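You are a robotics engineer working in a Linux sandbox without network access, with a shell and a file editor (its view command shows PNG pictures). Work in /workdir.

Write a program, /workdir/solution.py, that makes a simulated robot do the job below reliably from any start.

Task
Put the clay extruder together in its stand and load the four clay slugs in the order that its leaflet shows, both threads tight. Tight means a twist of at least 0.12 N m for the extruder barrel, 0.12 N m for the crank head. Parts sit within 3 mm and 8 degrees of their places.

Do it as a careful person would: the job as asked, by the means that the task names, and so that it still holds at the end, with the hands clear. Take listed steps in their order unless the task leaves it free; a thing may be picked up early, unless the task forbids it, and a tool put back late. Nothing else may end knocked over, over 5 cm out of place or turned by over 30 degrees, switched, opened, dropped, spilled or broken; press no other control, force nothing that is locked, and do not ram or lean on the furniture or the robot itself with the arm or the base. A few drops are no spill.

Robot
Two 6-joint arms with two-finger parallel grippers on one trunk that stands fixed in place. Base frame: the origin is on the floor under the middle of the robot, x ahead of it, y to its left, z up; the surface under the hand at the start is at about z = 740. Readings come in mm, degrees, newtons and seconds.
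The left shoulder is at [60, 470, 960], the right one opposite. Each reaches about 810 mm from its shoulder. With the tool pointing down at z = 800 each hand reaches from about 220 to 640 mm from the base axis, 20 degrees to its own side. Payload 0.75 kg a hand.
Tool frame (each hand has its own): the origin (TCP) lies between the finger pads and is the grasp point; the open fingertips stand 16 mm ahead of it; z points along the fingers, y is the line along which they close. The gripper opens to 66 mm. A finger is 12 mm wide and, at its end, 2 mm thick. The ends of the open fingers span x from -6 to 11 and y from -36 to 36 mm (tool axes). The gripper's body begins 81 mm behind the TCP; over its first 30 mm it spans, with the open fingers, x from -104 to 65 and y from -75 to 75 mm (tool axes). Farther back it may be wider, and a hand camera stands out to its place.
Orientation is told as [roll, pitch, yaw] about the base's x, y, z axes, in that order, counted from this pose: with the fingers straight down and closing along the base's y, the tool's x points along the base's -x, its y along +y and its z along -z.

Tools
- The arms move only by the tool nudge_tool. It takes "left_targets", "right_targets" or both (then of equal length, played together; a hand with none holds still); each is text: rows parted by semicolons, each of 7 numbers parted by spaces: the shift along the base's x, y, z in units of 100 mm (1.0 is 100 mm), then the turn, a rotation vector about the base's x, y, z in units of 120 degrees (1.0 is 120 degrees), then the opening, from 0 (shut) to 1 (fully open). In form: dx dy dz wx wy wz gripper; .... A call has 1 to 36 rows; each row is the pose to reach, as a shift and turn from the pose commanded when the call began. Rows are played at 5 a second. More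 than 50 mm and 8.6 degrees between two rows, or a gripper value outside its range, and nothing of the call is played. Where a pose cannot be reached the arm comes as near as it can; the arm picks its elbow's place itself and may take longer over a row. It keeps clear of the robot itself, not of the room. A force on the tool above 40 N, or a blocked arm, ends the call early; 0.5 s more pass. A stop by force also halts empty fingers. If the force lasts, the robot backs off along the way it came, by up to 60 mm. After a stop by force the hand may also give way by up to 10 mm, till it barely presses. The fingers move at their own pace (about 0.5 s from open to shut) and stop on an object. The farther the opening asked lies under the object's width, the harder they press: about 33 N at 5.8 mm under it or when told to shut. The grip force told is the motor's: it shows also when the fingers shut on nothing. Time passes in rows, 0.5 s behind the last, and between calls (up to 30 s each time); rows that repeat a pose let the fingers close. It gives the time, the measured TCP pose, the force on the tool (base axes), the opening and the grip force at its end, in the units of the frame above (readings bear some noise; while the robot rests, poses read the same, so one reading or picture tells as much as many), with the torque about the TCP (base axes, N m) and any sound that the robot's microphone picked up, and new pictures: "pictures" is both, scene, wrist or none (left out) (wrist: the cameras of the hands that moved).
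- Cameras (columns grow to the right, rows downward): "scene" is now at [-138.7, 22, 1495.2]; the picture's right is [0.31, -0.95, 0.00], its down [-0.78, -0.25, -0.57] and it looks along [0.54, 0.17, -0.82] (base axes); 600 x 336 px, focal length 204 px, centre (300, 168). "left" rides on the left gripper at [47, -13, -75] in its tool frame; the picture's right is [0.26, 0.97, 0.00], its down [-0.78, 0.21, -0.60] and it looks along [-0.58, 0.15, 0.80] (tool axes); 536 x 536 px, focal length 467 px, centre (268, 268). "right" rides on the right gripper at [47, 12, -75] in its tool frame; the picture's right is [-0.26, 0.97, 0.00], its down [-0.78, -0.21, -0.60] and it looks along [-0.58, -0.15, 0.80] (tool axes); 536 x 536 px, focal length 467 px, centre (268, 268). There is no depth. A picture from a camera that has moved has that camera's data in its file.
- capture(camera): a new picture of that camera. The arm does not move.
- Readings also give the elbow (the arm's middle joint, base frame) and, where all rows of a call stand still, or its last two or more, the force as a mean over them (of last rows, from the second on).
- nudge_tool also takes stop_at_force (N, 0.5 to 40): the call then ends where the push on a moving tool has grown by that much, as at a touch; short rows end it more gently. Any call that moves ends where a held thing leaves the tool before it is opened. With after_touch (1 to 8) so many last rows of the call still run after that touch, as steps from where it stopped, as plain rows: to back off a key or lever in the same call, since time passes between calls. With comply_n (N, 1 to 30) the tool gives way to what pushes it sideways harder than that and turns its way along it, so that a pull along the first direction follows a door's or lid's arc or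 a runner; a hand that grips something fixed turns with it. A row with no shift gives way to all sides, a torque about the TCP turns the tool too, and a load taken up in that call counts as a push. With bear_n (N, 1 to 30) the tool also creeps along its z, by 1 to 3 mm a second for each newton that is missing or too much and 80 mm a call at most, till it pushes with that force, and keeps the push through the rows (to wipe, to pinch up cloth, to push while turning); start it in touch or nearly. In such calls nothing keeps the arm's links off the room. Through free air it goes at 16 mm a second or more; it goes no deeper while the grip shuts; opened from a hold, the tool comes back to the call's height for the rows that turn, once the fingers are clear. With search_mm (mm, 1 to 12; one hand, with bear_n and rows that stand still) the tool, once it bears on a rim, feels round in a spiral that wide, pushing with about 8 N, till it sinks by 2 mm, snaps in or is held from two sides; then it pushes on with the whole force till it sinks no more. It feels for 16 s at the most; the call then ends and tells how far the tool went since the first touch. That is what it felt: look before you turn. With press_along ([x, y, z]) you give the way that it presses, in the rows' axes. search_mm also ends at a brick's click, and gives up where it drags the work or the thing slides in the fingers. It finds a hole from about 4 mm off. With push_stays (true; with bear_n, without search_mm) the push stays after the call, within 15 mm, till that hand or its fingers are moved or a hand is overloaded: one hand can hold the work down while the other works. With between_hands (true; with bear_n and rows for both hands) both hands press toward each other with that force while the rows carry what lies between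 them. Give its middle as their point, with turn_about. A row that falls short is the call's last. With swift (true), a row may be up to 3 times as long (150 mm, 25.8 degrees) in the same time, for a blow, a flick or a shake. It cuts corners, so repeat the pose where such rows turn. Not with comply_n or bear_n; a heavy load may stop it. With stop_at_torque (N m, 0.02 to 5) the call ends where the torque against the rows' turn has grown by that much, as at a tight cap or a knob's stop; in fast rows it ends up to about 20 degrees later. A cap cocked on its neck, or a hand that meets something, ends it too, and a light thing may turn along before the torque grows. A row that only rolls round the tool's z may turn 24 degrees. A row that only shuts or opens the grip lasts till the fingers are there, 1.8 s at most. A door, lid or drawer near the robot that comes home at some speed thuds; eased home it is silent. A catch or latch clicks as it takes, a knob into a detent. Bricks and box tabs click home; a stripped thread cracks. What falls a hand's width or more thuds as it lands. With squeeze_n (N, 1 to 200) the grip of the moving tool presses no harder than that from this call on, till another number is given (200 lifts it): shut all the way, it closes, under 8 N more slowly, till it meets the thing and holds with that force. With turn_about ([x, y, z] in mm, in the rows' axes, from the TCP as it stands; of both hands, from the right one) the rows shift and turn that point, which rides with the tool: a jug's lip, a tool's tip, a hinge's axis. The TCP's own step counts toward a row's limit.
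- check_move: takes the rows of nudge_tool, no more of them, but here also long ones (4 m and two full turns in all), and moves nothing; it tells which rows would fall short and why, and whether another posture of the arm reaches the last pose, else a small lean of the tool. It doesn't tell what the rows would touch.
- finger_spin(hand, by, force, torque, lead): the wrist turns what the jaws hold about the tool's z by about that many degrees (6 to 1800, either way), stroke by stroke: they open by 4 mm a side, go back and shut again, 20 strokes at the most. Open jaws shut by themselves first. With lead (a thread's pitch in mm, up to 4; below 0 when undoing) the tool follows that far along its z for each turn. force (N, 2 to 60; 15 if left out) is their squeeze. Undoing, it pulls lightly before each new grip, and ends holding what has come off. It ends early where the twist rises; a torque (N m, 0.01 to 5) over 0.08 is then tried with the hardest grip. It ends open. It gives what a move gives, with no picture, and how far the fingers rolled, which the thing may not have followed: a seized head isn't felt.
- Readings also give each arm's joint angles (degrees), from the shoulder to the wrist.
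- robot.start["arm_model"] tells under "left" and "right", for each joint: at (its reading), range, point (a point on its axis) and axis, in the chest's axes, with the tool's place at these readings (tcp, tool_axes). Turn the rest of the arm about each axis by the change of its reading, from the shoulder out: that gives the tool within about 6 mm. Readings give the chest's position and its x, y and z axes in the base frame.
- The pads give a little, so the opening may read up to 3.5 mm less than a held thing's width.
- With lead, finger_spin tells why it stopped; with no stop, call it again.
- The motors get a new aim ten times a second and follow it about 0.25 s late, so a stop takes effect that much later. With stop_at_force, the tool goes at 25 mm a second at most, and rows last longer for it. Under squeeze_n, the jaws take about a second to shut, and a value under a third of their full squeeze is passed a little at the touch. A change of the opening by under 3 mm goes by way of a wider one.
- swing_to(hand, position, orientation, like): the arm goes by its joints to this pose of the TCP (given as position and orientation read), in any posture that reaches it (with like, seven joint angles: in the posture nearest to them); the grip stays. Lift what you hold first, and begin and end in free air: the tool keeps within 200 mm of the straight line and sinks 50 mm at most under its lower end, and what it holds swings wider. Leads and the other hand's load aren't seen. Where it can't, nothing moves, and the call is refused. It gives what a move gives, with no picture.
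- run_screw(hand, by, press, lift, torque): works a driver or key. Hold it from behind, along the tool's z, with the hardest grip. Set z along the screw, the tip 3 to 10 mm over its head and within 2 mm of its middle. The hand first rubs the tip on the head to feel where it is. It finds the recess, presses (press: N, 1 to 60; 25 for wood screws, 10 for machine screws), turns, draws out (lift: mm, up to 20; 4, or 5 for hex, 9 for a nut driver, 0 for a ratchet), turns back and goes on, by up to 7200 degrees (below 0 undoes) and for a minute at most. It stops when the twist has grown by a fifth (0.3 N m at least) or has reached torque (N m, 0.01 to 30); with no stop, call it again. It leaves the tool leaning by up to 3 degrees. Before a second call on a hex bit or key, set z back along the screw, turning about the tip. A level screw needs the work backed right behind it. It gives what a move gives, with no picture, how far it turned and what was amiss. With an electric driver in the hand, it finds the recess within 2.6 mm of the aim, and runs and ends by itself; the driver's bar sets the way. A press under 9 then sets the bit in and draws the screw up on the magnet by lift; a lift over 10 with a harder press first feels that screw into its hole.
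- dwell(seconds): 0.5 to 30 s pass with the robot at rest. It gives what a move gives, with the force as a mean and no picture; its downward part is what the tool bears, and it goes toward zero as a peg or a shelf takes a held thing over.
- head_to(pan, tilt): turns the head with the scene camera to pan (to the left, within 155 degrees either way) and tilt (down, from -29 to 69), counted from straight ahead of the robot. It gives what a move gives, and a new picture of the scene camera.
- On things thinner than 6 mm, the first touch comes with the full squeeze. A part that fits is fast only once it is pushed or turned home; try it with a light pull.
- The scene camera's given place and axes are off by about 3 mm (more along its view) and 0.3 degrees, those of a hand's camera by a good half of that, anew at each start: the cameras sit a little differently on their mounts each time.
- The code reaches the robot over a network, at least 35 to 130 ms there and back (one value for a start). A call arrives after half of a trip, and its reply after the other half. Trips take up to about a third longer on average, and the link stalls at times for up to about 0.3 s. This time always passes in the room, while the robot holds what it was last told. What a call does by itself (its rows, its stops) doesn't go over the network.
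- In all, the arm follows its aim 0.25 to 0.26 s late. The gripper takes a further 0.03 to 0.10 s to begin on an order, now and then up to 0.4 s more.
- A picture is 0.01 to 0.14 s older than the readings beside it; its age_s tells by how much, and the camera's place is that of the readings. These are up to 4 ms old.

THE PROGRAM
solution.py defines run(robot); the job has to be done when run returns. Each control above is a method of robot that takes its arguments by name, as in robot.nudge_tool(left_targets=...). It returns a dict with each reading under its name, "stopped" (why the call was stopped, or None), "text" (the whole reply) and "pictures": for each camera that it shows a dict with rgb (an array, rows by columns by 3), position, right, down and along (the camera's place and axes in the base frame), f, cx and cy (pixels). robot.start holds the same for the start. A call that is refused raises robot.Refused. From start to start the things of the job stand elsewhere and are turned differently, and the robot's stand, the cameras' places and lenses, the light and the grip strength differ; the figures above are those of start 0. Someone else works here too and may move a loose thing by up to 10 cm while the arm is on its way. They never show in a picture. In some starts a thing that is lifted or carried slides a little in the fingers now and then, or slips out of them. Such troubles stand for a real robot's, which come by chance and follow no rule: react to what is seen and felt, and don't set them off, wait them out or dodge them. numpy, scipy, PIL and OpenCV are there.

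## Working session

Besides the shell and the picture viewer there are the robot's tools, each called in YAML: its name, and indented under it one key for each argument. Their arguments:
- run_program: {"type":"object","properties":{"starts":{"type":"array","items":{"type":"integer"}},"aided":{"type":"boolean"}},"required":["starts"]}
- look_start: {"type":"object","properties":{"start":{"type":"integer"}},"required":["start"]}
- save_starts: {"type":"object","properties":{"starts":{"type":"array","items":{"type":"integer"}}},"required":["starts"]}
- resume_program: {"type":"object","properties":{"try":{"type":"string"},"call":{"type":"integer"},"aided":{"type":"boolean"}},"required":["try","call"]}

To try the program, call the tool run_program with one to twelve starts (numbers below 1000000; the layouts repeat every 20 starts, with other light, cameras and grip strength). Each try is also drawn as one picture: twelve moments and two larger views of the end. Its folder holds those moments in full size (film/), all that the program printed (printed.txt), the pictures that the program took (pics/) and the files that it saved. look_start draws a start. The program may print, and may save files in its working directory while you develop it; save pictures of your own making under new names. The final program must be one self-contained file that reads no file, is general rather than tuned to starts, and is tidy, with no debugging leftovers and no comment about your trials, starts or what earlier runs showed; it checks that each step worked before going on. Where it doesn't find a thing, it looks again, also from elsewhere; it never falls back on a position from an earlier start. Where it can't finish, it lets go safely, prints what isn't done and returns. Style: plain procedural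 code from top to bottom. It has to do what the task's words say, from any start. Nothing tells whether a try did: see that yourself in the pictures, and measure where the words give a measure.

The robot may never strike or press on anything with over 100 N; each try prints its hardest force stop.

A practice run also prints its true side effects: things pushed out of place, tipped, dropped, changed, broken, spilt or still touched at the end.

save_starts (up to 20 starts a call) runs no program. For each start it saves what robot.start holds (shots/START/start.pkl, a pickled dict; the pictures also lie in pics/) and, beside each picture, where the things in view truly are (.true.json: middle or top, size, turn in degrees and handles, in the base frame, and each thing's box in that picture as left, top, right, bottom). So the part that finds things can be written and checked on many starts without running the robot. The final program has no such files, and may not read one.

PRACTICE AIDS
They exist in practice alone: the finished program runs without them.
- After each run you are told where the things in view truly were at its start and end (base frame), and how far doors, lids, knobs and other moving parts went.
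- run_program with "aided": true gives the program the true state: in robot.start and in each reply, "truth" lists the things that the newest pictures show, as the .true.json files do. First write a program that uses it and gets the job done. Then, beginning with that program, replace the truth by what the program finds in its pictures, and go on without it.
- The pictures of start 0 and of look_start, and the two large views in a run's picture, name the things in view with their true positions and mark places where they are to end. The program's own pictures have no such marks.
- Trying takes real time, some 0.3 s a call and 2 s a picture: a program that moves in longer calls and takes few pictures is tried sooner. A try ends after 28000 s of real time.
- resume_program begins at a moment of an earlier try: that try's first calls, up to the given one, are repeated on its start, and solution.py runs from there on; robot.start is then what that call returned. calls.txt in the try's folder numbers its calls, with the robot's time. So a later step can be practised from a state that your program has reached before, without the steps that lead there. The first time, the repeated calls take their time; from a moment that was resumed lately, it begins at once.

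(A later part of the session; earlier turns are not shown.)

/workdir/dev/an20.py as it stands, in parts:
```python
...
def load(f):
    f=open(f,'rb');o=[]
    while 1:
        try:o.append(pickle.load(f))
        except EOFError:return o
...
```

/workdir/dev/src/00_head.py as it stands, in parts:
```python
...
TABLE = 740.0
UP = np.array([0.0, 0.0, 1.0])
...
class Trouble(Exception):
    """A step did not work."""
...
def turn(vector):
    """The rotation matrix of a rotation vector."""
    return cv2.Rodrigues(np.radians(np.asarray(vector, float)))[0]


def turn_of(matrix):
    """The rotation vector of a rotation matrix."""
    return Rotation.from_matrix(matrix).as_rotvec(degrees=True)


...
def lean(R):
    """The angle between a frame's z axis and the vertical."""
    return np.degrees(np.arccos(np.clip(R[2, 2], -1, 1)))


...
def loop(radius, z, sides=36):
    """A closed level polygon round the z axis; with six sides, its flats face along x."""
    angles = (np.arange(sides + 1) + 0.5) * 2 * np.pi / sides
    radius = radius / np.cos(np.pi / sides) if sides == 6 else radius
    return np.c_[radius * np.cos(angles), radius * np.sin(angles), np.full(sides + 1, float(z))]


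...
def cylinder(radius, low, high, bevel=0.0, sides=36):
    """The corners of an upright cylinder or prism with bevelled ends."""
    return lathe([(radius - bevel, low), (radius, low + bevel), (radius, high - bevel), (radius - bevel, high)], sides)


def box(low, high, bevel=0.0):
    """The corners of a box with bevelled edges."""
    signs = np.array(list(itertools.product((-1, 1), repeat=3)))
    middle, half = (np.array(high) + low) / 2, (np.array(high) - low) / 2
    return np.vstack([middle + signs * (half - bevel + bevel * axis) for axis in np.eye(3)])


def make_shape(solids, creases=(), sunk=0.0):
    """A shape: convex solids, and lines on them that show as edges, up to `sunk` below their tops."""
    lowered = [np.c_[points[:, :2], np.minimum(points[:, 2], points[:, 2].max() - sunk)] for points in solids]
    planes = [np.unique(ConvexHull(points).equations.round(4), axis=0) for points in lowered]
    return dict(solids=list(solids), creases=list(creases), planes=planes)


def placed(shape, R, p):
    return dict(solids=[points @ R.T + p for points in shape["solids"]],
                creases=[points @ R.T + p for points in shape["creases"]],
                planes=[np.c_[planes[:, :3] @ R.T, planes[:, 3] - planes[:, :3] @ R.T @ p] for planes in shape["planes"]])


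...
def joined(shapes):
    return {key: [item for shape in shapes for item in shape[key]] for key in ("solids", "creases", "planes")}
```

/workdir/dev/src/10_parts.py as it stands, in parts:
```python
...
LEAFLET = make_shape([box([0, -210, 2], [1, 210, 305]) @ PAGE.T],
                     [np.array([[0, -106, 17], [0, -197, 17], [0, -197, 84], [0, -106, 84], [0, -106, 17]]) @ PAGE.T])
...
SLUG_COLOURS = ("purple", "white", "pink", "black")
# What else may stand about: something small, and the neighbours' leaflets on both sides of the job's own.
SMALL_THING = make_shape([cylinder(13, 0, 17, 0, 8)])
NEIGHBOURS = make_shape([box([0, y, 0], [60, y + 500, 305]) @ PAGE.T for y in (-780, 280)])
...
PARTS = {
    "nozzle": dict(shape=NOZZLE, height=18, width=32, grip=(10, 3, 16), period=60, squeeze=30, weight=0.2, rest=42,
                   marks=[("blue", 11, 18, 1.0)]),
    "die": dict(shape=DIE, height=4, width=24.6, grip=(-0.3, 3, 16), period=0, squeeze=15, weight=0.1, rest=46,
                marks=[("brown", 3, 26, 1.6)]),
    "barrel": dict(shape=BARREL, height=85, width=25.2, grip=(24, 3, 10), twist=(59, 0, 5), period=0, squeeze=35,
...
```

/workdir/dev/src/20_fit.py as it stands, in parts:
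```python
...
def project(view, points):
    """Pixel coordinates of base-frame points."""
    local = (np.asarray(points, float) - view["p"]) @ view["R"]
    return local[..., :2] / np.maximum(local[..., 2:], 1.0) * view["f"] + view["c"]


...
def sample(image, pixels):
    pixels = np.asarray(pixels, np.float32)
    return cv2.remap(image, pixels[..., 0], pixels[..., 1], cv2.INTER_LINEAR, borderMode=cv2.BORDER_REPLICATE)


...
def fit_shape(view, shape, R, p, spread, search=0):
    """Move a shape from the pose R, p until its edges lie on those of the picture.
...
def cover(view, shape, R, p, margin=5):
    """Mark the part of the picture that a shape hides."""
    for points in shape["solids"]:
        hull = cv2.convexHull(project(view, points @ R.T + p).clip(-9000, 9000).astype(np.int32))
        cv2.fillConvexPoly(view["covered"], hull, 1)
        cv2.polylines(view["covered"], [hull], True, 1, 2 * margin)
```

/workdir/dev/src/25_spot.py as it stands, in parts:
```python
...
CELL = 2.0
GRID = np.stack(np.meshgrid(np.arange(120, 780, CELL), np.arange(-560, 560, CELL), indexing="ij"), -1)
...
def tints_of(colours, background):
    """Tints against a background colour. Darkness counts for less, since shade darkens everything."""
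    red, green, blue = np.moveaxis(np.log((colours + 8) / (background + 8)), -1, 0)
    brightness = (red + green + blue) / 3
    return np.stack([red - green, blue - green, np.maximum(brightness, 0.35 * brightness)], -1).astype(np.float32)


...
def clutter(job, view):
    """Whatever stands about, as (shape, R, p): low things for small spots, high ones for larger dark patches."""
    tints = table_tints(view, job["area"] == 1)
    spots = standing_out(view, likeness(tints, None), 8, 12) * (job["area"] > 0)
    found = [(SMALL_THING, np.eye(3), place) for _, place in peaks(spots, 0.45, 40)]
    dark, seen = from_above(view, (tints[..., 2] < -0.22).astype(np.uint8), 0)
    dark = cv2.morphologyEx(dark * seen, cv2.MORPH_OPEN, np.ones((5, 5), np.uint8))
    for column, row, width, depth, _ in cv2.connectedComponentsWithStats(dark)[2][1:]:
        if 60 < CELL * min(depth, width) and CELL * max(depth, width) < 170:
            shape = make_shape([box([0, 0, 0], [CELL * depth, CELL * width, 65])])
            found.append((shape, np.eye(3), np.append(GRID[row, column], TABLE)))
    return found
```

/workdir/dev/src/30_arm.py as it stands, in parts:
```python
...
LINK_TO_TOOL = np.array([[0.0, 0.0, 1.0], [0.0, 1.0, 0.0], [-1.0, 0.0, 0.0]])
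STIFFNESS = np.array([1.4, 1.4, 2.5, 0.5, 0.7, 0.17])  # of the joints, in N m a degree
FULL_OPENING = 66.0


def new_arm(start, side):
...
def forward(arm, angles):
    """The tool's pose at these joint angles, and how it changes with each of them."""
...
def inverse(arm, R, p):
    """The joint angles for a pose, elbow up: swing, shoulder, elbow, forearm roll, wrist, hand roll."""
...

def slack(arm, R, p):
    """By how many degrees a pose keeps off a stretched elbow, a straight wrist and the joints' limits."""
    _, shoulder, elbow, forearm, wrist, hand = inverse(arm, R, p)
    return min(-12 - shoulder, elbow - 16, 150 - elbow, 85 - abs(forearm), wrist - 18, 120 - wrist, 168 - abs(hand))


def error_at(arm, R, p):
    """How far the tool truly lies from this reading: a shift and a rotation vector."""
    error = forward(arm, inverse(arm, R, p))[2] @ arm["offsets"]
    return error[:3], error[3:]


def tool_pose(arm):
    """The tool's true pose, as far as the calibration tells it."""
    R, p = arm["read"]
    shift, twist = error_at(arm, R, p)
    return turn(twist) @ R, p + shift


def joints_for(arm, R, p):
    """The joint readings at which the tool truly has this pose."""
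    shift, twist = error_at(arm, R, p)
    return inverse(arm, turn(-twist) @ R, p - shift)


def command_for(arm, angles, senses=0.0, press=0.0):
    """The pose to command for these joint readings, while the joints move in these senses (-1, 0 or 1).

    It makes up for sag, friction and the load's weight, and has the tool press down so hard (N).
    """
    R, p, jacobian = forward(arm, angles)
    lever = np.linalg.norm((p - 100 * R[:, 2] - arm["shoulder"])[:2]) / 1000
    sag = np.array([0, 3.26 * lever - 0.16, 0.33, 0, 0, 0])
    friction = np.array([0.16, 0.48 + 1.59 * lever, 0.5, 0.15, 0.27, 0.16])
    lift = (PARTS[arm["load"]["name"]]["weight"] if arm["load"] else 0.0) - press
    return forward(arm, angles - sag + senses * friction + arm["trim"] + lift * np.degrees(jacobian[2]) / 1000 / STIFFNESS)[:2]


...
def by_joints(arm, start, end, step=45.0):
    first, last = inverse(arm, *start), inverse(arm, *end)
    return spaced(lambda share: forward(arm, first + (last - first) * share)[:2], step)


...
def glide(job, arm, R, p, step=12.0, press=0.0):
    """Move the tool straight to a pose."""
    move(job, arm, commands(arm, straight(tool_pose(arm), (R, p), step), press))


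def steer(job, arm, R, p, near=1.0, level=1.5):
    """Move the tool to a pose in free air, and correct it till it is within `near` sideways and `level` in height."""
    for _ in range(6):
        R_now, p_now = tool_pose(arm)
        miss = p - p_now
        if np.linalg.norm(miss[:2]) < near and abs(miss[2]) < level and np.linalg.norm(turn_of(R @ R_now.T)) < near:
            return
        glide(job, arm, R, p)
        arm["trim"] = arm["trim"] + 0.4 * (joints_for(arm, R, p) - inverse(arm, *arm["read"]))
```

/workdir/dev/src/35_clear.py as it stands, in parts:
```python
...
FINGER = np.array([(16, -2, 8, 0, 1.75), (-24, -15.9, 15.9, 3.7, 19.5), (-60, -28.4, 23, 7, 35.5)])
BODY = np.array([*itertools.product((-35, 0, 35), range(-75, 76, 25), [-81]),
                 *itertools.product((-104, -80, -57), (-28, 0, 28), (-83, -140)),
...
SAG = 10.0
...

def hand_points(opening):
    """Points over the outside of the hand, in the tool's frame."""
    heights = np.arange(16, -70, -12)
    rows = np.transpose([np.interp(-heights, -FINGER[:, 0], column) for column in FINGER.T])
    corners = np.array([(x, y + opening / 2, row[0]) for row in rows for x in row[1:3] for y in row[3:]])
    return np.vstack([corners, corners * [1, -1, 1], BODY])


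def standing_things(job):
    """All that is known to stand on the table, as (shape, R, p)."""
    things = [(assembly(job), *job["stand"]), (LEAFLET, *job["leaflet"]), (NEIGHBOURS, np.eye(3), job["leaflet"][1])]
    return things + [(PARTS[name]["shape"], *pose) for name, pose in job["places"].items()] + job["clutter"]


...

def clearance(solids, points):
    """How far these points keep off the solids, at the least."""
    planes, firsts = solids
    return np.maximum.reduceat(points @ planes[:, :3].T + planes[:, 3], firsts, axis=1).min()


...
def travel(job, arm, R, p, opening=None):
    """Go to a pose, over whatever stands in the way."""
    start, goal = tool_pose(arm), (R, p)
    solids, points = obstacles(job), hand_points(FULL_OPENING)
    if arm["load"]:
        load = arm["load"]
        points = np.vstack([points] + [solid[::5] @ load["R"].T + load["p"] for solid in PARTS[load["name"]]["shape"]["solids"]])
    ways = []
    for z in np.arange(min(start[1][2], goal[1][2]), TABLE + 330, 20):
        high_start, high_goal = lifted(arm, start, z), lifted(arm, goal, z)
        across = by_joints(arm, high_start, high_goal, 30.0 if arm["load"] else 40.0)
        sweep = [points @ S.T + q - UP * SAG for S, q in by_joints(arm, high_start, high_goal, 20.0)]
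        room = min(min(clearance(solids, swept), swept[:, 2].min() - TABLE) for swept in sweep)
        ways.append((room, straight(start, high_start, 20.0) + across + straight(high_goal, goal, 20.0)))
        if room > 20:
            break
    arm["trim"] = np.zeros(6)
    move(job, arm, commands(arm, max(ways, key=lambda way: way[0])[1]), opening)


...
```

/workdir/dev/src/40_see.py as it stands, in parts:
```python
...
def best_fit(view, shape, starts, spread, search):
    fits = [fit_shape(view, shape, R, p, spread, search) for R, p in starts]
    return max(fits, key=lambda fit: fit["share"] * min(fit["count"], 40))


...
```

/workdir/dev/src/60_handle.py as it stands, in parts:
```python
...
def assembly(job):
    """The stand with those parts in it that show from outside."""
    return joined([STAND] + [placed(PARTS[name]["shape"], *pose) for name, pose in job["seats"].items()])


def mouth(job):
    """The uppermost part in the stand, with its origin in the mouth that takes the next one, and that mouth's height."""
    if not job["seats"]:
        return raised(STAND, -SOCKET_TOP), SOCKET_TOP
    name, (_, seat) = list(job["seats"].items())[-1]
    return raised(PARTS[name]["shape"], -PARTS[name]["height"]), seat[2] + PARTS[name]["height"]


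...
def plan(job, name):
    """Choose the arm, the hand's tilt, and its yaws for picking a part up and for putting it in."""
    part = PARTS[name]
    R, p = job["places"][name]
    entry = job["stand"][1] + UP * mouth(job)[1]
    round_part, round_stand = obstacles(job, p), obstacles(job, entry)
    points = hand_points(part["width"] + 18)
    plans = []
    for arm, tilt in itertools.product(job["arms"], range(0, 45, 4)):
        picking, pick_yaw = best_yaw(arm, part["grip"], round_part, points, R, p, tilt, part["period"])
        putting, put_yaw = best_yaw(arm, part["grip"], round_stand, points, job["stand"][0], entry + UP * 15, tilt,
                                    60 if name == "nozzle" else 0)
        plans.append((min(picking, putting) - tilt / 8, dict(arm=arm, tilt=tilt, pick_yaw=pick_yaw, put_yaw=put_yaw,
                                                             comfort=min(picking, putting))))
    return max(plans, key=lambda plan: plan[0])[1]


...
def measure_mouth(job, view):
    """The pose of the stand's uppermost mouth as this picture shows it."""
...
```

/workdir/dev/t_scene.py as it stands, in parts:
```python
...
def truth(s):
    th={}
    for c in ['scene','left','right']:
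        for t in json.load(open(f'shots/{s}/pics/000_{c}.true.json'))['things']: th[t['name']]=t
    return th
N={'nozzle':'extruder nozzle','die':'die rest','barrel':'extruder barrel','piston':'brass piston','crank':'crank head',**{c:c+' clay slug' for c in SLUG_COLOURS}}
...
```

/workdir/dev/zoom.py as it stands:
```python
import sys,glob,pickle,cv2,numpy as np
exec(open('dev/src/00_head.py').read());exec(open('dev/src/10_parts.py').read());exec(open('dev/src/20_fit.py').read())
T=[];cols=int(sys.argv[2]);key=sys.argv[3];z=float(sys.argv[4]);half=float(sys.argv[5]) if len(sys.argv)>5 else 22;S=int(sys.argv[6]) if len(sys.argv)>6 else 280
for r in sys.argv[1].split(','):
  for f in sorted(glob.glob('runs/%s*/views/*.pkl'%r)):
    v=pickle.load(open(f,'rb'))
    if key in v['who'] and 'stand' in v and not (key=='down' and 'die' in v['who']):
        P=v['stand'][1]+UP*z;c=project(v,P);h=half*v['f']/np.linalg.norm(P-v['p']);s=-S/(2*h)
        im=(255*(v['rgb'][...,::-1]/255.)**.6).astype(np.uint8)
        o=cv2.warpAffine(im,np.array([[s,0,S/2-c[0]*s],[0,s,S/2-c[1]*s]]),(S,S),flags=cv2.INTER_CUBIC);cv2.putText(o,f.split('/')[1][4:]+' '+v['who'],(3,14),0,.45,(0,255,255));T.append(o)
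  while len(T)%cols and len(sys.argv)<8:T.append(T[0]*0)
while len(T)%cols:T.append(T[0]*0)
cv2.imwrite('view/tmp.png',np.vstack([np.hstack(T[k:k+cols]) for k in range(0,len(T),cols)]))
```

View /workdir/view/tmp.png

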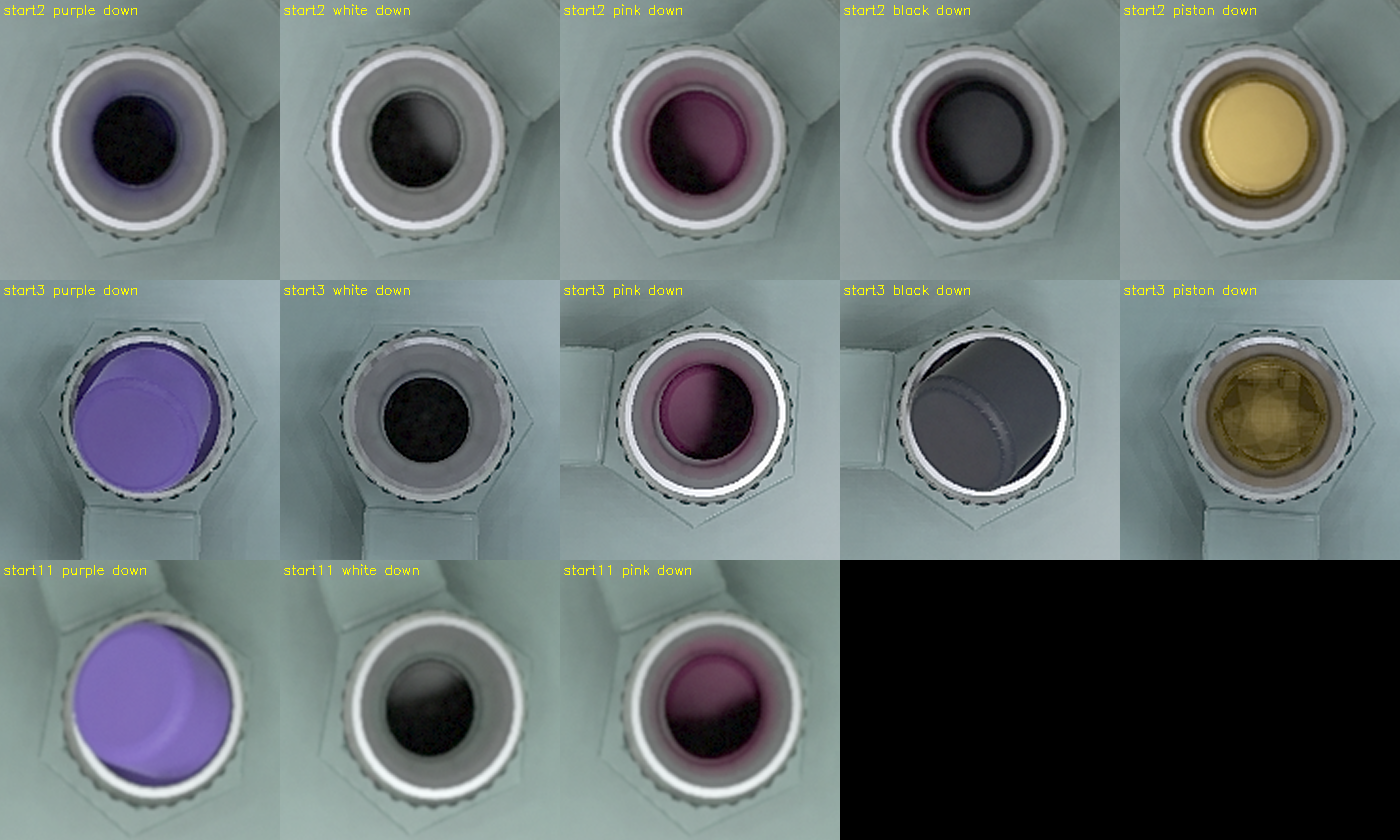

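```bash
cd /workdir && cat > dev/an22.py <<'EOF'
import sys,glob,pickle,cv2,numpy as np
np.set_printoptions(precision=1,suppress=True,linewidth=200)
for f in sorted(glob.glob('dev/src/*.py')): exec(open(f).read())
def measure_seat(job, view, name, R, p):
    """part's pose in the stand's frame; job seats = those below"""
    shape = PARTS[name]["shape"]
    below = placed(assembly(job), R.T, -R.T @ p)
    R_stand, p_stand = job["stand"]
    shifts = [np.zeros(3)] + [3 * sign * axis for axis in np.eye(3) for sign in (1, -1)]
    whole = best_fit(view, joined([below, shape]), [(R_stand @ R, p_stand + p + shift) for shift in shifts], [3, 3, 3, 1, 1, 1.5], 16)
    turns = range(0, 180, 15) if name == "crank" else [0]
    part = best_fit(view, dict(shape, planes=shape["planes"] + below["planes"]),
                    [(whole["R"] @ turn(UP * angle), whole["p"] + UP * z) for z in (0, 3, 6, 9) for angle in turns], [0.7, 0.7, 2, 2, 2, 8 if PARTS[name]["period"] else 0], 0)
    cover(view, shape, part["R"], part["p"], 0) if name!='die' else 0
    base = fit_shape(view, below, whole["R"], whole["p"], [2, 2, 2, 0.5, 0.5, 1])
    return whole['share'],part['share'],part['count'],base['share'],base['R'].T@(part['p']-base['p']),lean(base['R'].T@part['R'])
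for r in sys.argv[1:]:
  seen={}
  for f in sorted(glob.glob('runs/%s*/views/*.pkl'%r)):
    v=pickle.load(open(f,'rb'));w=v['who']
    if w in('nozzle side','die side','die down','barrel side','crank side','piston down','piston side'):
        v['smooth']=cv2.GaussianBlur(v['rgb'].astype(np.float32),(0,0),.6);name=w.split()[0]
        S=dict(nozzle=(np.eye(3),UP*42),barrel=(np.eye(3),UP*50.5))
        seats={k:S[k] for k in dict(nozzle=[],die=['nozzle'],barrel=['nozzle'],piston=['nozzle','barrel'],crank=['nozzle','barrel'])[name]}
        job=dict(stand=v['stand'],seats=seats)
        z=dict(nozzle=42,die=46,barrel=50.5,crank=126,piston=110.5)[name]
        if name in('die','piston'): continue
        o=measure_seat(job,v,name,np.eye(3),UP*z)
        print(f.split('/')[1].ljust(12),w.ljust(12),'%.2f %.2f %d %.2f'%o[:4],o[4],'%.1f'%o[5])
EOF
python3 dev/an22.py 019_start2 019_start3 019_start11 019_start0 018_start2 018_start3 018_start11
```

```text
019_start2   nozzle side  0.83 0.87 128 0.84 [-0.2  0.3  0.9] 0.7
019_start2   barrel side  0.75 0.90 171 0.84 [-0.5 -0.4  6.1] 0.5
019_start2   barrel side  0.85 0.91 165 0.84 [-1.2  0.7  1.4] 0.5
019_start2   crank side   0.71 0.92 206 0.85 [ 0.3 -0.3  3.9] 0.5
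019_start2   crank side   0.76 0.96 193 0.86 [ 0.3 -0.3 -0.6] 0.4
019_start3   nozzle side  0.94 0.94 124 0.92 [-0.6 -0.3  0.8] 0.3
019_start3   barrel side  0.80 0.93 168 0.88 [-0.7 -0.8  6.6] 0.8
019_start3   barrel side  0.89 0.95 168 0.90 [-0.8 -0.6  2. ] 0.7
019_start3   crank side   0.74 0.94 221 0.89 [ 0.4 -0.3  3.8] 0.3
019_start3   crank side   0.81 0.97 255 0.91 [ 0.4  0.3 -0.7] 0.2
019_start11  nozzle side  0.86 0.85 124 0.88 [ 0.3 -0.1  0.2] 0.9
019_start11  barrel side  0.75 0.90 169 0.86 [-0.7  1.   6.5] 0.2
019_start11  barrel side  0.85 0.86 168 0.84 [-0.3 -0.2  0.8] 0.4
```

```bash
cd /workdir && python3 dev/zoom.py 019_start2,019_start3,019_start11,018_start2,018_start3,018_start11,018_start0 6 die 55 26 230 x
```

```text
(no output)
```

View /workdir/view/tmp.png

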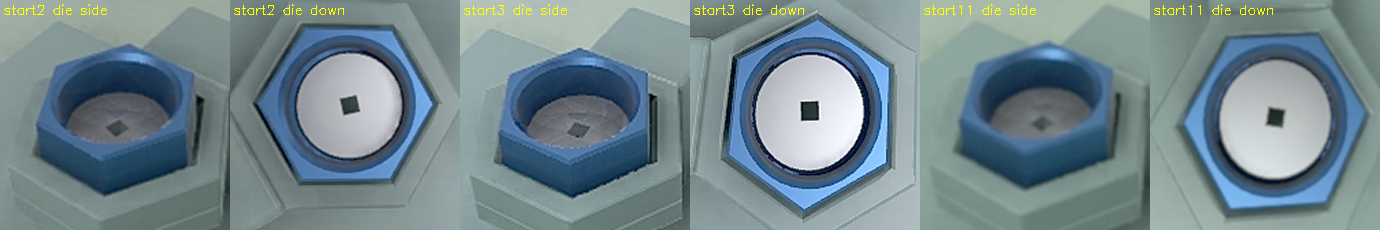

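```bash
cd /workdir && cat > dev/an22.py <<'EOF'
import sys,glob,pickle,cv2,numpy as np
np.set_printoptions(precision=1,suppress=True,linewidth=200)
for f in sorted(glob.glob('dev/src/*.py')): exec(open(f).read())
SH=[np.zeros(3)] + [3 * sign * axis for axis in np.eye(3) for sign in (1, -1)]
def measure_seat(job, view, name, R, p):
    shape = PARTS[name]["shape"]
    below = placed(assembly(job), R.T, -R.T @ p)
    R_stand, p_stand = job["stand"]
    base = best_fit(view, dict(below,planes=below['planes']+shape['planes']), [(R_stand @ R, p_stand + p + shift) for shift in SH], [3, 3, 3, 1, 1, 1.5], 16)
    turns = range(0, 180, 15) if name == "crank" else range(0,60,15) if name=='nozzle' else [0]
    part = best_fit(view, dict(shape, planes=shape["planes"] + below["planes"]),
                    [(base["R"] @ turn(UP * angle), base["p"] + UP * z) for z in (0, 3, 6, 9) for angle in turns], [0.15, 0.15, 2, 2, 2, 8 if PARTS[name]["period"] else 0], 0)
    return base['share'],part['share'],part['count'],base['R'].T@(part['p']-base['p']),lean(base['R'].T@part['R'])
for r in sys.argv[1:]:
  seen={}
  for f in sorted(glob.glob('runs/%s*/views/*.pkl'%r)):
    v=pickle.load(open(f,'rb'));w=v['who']
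    if w in('nozzle side','die side','die down','barrel side','crank side','piston down','piston side','black down','pink down'):
      for name in ([w.split()[0]]+(['die'] if w=='nozzle side' else []) if w.split()[0] in PARTS and w.split()[0] not in SLUG_COLOURS else ['piston']):
        v['smooth']=cv2.GaussianBlur(v['rgb'].astype(np.float32),(0,0),.6)
        S=dict(nozzle=(np.eye(3),UP*42),barrel=(np.eye(3),UP*50.5))
        seats={k:S[k] for k in dict(nozzle=[],die=['nozzle'],barrel=['nozzle'],piston=['nozzle','barrel'],crank=['nozzle','barrel'])[name]}
        job=dict(stand=v['stand'],seats=seats)
        z=dict(nozzle=42,die=46,barrel=50.5,crank=126,piston=110.5)[name]
        if name in('die','piston'):
            R,p=measure_mouth(job,v);h=mouth(job)[1];r=PARTS[name]['width']/2;d0=h-z-PARTS[name]['height']
            px=project(v,np.vstack([loop(r*k,-d0) for k in(.5,.65,.8)])@R.T+p)
            t=tints_of(sample(v['smooth'],px[None])[0],np.median(sample(v['smooth'],project(v,job['stand'][1]+loop(45,14))[None])[0],axis=0))
            fs=[fit_shape(v,PARTS[name]['shape'],R,p+UP*(z-h+dz),[.7,.7,3,1,1,0]) for dz in(-12,-6,0,6,12)]
            print(f.split('/')[1].ljust(12),w.ljust(12),name,np.median(t,0)*10,' '.join('%.2f:%.1f'%(q['share'],q['p'][2]-p[2]+h-z) for q in fs))
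            continue
        o=measure_seat(job,v,name,np.eye(3),UP*z)
        print(f.split('/')[1].ljust(12),w.ljust(12),'%.2f %.2f %d'%o[:3],o[3],'%.1f'%o[4])
EOF
python3 dev/an22.py 019_start2 019_start3 019_start11 | sort -k2,3
```

```text
019_start2   barrel side  0.82 0.84 168 [-0.  -0.   6.9] 0.1
019_start2   barrel side  0.86 0.88 167 [-0.1  0.   1.5] 0.9
019_start3   barrel side  0.89 0.91 169 [-0.  -0.1  6.4] 1.4
019_start3   barrel side  0.89 0.94 168 [-0.1 -0.   2.2] 1.6
019_start2   black down   piston [ 1.8  0.9 -6.1] 0.73:-7.9 0.80:-5.9 0.82:3.5 0.81:4.2 0.73:5.3
019_start3   black down   piston [ 1.3  1.1 -3.9] 0.26:-9.1 0.41:-2.9 0.41:4.1 0.41:12.0 0.58:18.5
019_start2   crank side   0.85 0.92 207 [ 0.1 -0.1  4.1] 0.5
019_start2   crank side   0.86 0.95 193 [ 0.  -0.1 -0.3] 0.4
019_start3   crank side   0.89 0.88 222 [ 0.  -0.   4.2] 0.1
019_start3   crank side   0.91 0.94 255 [ 0.1  0.  -0.3] 0.3
019_start2   die down     die [1.8 0.8 4.9] 0.97:-5.9 0.99:-5.5 0.92:-1.0 0.95:4.5 0.94:9.2
019_start3   die down     die [2.  0.6 5. ] 1.00:-5.8 1.00:-5.5 0.96:-0.2 0.96:8.4 0.97:8.8
019_start2   die side     die [ 1.5  1.4 -2. ] 0.41:-11.0 0.40:-4.6 0.75:-0.1 0.78:10.2 0.78:10.5
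019_start3   die side     die [ 1.5  1.  -1.9] 0.42:-11.7 0.62:-3.4 0.74:0.2 0.66:7.4 0.80:10.6
019_start2   nozzle side  0.86 0.89 128 [-0.   0.1  0.7] 1.0
019_start2   nozzle side  die [-3.5  7.  -5.4] 0.57:-11.8 0.43:-7.5 0.65:0.9 0.70:10.2 0.70:10.5
019_start3   nozzle side  0.94 0.94 124 [-0.   0.   0.2] 0.1
019_start3   nozzle side  die [-4.7  6.1 -4.6] 0.54:-12.1 0.77:-2.9 0.71:-2.7 0.73:10.2 0.76:10.5
019_start2   pink down    piston [ 7.   3.  -4.8] 0.80:-15.6 0.75:-14.1 0.65:-5.0 0.47:3.2 0.47:13.4
019_start3   pink down    piston [ 5.5  2.3 -5. ] 0.90:-13.5 0.84:-11.3 0.59:-3.4 0.67:2.8 0.65:8.7
019_start2   piston down  piston [ 4.  -7.2 -0. ] 0.90:-9.8 0.88:-8.8 0.85:0.2 0.93:9.7 0.95:10.2
019_start3   piston down  piston [ 4.3 -8.3 -4.2] 0.86:-12.5 0.89:-3.8 0.86:2.6 1.00:11.1 1.00:11.5
019_start2   piston side  piston [2.  0.2 0.6] 0.32:-13.9 0.35:-8.0 0.57:-0.3 0.61:5.5 0.51:12.4
019_start3   piston side  piston [ 2.   0.2 -0.6] 0.40:-14.2 0.40:-8.2 0.56:-1.0 0.66:5.5 0.67:12.3
019_start11  barrel side  0.83 0.87 168 [-0.  -0.   1.1] 1.1
019_start11  barrel side  0.85 0.87 168 [-0.   0.   6.5] 1.2
019_start11  die down     die [1.7 0.6 3.7] 1.00:-4.2 1.00:-3.9 1.00:-3.6 0.90:9.4 0.89:9.6
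019_start11  die side     die [ 1.6  1.1 -2.2] 0.33:-12.8 0.41:-4.6 0.71:0.2 0.78:10.2 0.73:10.5
019_start11  nozzle side  0.87 0.86 125 [ 0.1 -0.1  0.3] 1.0
019_start11  nozzle side  die [-4.2  5.8 -4.8] 0.28:-12.6 0.63:-2.9 0.59:-2.6 0.69:10.0 0.75:10.3
019_start11  pink down    piston [ 8.1  3.8 -4.8] 0.74:-13.8 0.70:-12.2 0.61:-4.0 0.57:7.5 0.61:10.2
```

```bash
cd /workdir && cp -r dev/src dev/src_v1 && python3 - <<'EOF'
import re
def sub(path, old, new, count=1):
    s=open(path).read()
    assert old in s, (path, old[:60])
    open(path,'w').write(s.replace(old,new,count))
def cut(path, start, end, new):
    s=open(path).read();a=s.index(start);b=s.index(end,a) if end else len(s)
    open(path,'w').write(s[:a]+new+s[b:])
A='dev/src/30_arm.py'
sub(A,'0.7, 0.17])  # of','0.7, 0.25])  # of')
sub(A,'FULL_OPENING = 66.0\n','FULL_OPENING = 66.0\nHAND_BOX = box([-58, -75, -205], [65, 75, -50])\n')
cut(A,'def slack(','def error_at(','')
sub(A,'def command_for(','''def trunk_room(arm, R, p):
    """How far the hand keeps in front of the robot's own base, or above it."""
    if p[0] > 400:
        return np.inf
    R, p, _ = forward(arm, joints_for(arm, R, p))
    return max((HAND_BOX @ R.T + p)[:, 0].min() - 152, p[2] - 890)


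def slack(arm, R, p):
    """How far a pose keeps off the base (mm), a stretched elbow, a straight wrist and the joints' limits (degrees)."""
    _, shoulder, elbow, forearm, wrist, hand = inverse(arm, R, p)
    return min(-12 - shoulder, elbow - 16, 150 - elbow, 85 - abs(forearm), wrist - 18, 120 - wrist, 168 - abs(hand),
               trunk_room(arm, R, p))


def command_for(''')
cut(A,'def steer(',None,'''def steer(job, arm, R, p, near=1.0, level=1.5):
    """Move the tool to a pose in free air, and correct it till it is within `near` sideways and `level` in height."""
    for attempt in range(8):
        R_now, p_now = tool_pose(arm)
        miss = p - p_now
        if np.linalg.norm(miss[:2]) < near and abs(miss[2]) < level and np.linalg.norm(turn_of(R @ R_now.T)) < near:
            return
        if attempt > 1 and np.linalg.norm(miss) > 9:
            raise Trouble(f"something is in the {arm['side']} hand's way")
        glide(job, arm, R, p)
        arm["trim"] = arm["trim"] + 0.4 * (joints_for(arm, R, p) - inverse(arm, *arm["read"]))


def press_down(job, arm, R, p, hardest):
    """Lower the tool to a pose, pressing up to so hard (N) where it meets something. Gives how far above it stays."""
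    press, gap = 0.0, tool_pose(arm)[1][2] - p[2]
    while press <= hardest and gap > 0.8:
        glide(job, arm, R, p + UP * max(gap - 4, 0), 2.0, press)
        before, gap = gap, tool_pose(arm)[1][2] - p[2]
        if before - gap < 0.7:
            press += max(0.5, press)
    return gap
''')
C='dev/src/35_clear.py'
cut(C,'BODY = np.array','SAG =','''# The boxes that hold the rest of the hand: its rail, its camera, the mount behind and the wrist.
HAND_PARTS = [((-35, -75, -111), (35, 75, -81)), ((35, -28, -150), (65, 28, -68)),
              ((-104, -28, -140), (-50, 28, -83)), ((-40, -40, -200), (40, 40, -120))]
''')
cut(C,'def hand_points(','def standing_things(','''def skin(low, high):
    """Points over the faces of a box, close enough together that no part fits between them."""
    points = np.array(list(itertools.product(*(np.linspace(a, b, int((b - a) / 20) + 2) for a, b in zip(low, high)))))
    return points[((points == low) | (points == high)).any(1)]


def hand_points(opening):
    """Points over the outside of the hand, in the tool's frame."""
    heights = np.arange(16, -70, -12)
    rows = np.transpose([np.interp(-heights, -FINGER[:, 0], column) for column in FINGER.T])
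    edges = np.array([(x, y + opening / 2, row[0]) for row in rows for x in np.linspace(*row[1:3], 3) for y in row[3:]])
    return np.vstack([edges, edges * [1, -1, 1]] + [skin(*corners) for corners in HAND_PARTS])


''')
cut(C,'def standing_things(','def clearance(','''def bulk(points):
    """The faces of an upright prism round these points."""
    normals = np.vstack([loop(1, 0, 12)[:-1], UP, -UP])
    return np.c_[normals, -(points @ normals.T).max(0)]


def obstacles(job, apart_from=None):
    """The faces of all solids that stand about, but for things at one place, and where each solid's faces begin."""
    things = [(solid, *job["stand"]) for solid in assembly(job)["solids"]] + job["clutter"]
    things += [(np.vstack(PARTS[name]["shape"]["solids"]), *pose) for name, pose in job["places"].items()]
    solids = [bulk(points @ R.T + p) for points, R, p in things
              if apart_from is None or np.linalg.norm((p - apart_from)[:2]) > 26]
    solids += placed(LEAFLET, *job["leaflet"])["planes"] + placed(NEIGHBOURS, np.eye(3), job["leaflet"][1])["planes"]
    return np.vstack(solids), np.cumsum([0] + [len(planes) for planes in solids[:-1]])


''')
sub(C,'''        sweep = [points @ S.T + q - UP * SAG for S, q in by_joints(arm, high_start, high_goal, 20.0)]
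        room = min(min(clearance(solids, swept), swept[:, 2].min() - TABLE) for swept in sweep)
''','''        sweep = [(points @ S.T + q - UP * SAG, trunk_room(arm, S, q)) for S, q in by_joints(arm, high_start, high_goal, 20.0)]
        room = min(min(clearance(solids, swept), swept[:, 2].min() - TABLE, 5 * off_base) for swept, off_base in sweep)
''')
sub('dev/src/10_parts.py','SMALL_THING = make_shape([cylinder(13, 0, 17, 0, 8)])','SMALL_THING = cylinder(13, 0, 17)')
S='dev/src/25_spot.py'
sub(S,'as (shape, R, p): low','as (corners, R, p): low')
sub(S,'''            shape = make_shape([box([0, 0, 0], [CELL * depth, CELL * width, 65])])
            found.append((shape, np.eye(3), np.append(GRID[row, column], TABLE)))''','''            found.append((box([0, 0, 0], [CELL * depth, CELL * width, 65]), np.eye(3), np.append(GRID[row, column], TABLE)))''')
sub('dev/src/60_handle.py','range(0, 45, 4)):\n        picking','range(-16, 57, 4)):\n        picking')
sub('dev/src/60_handle.py','- tilt / 8,','- abs(tilt) / 8,')
EOF
cat > dev/t_plan.py <<'EOF'
import sys,pickle,json,glob,time;sys.path.insert(0,'/workdir');sys.path.insert(0,'/workdir/dev')
from t_scene import *
for s in range(20):
    th=truth(s);print(s,[k for k,n in N.items() if n not in th])
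EOF
python3 dev/build.py && python3 dev/t_plan.py; python3 -c "
import json;d=json.load(open('/workdir/shots/17/pics/000_scene.true.json'));print(d.keys());[print(t) for t in d['things'] if 'crank' in t['name'] or 'leaflet' in t['name'] or 'label stand' in t['name']]"
```

```text
1176 lines
0 ['piston', 'pink']
1 []
2 []
3 ['purple', 'pink', 'black']
4 ['die']
5 []
6 []
7 []
8 ['white']
9 ['die', 'purple', 'black']
10 ['white']
11 ['white', 'black']
12 ['purple', 'white', 'black']
13 []
14 ['white']
15 ['pink']
16 ['white']
17 ['piston']
18 ['pink']
19 ['pink']
dict_keys(['time_s', 'things'])
{'name': 'crank head', 'centre': [415.0, 123.0, 779.0], 'size': [34.0, 74.0, 79.0], 'yaw': -1.0, 'tilt': 0, 'foot_top_z': [740.0, 819.0], 'box': [217, 195, 236, 211]}
{'name': 'label stand', 'centre': [395.0, 323.0, 771.0], 'size': [70.0, 90.0, 62.0], 'yaw': -90.0, 'tilt': 0, 'foot_top_z': [740.0, 802.0], 'box': [170, 207, 191, 236]}
```

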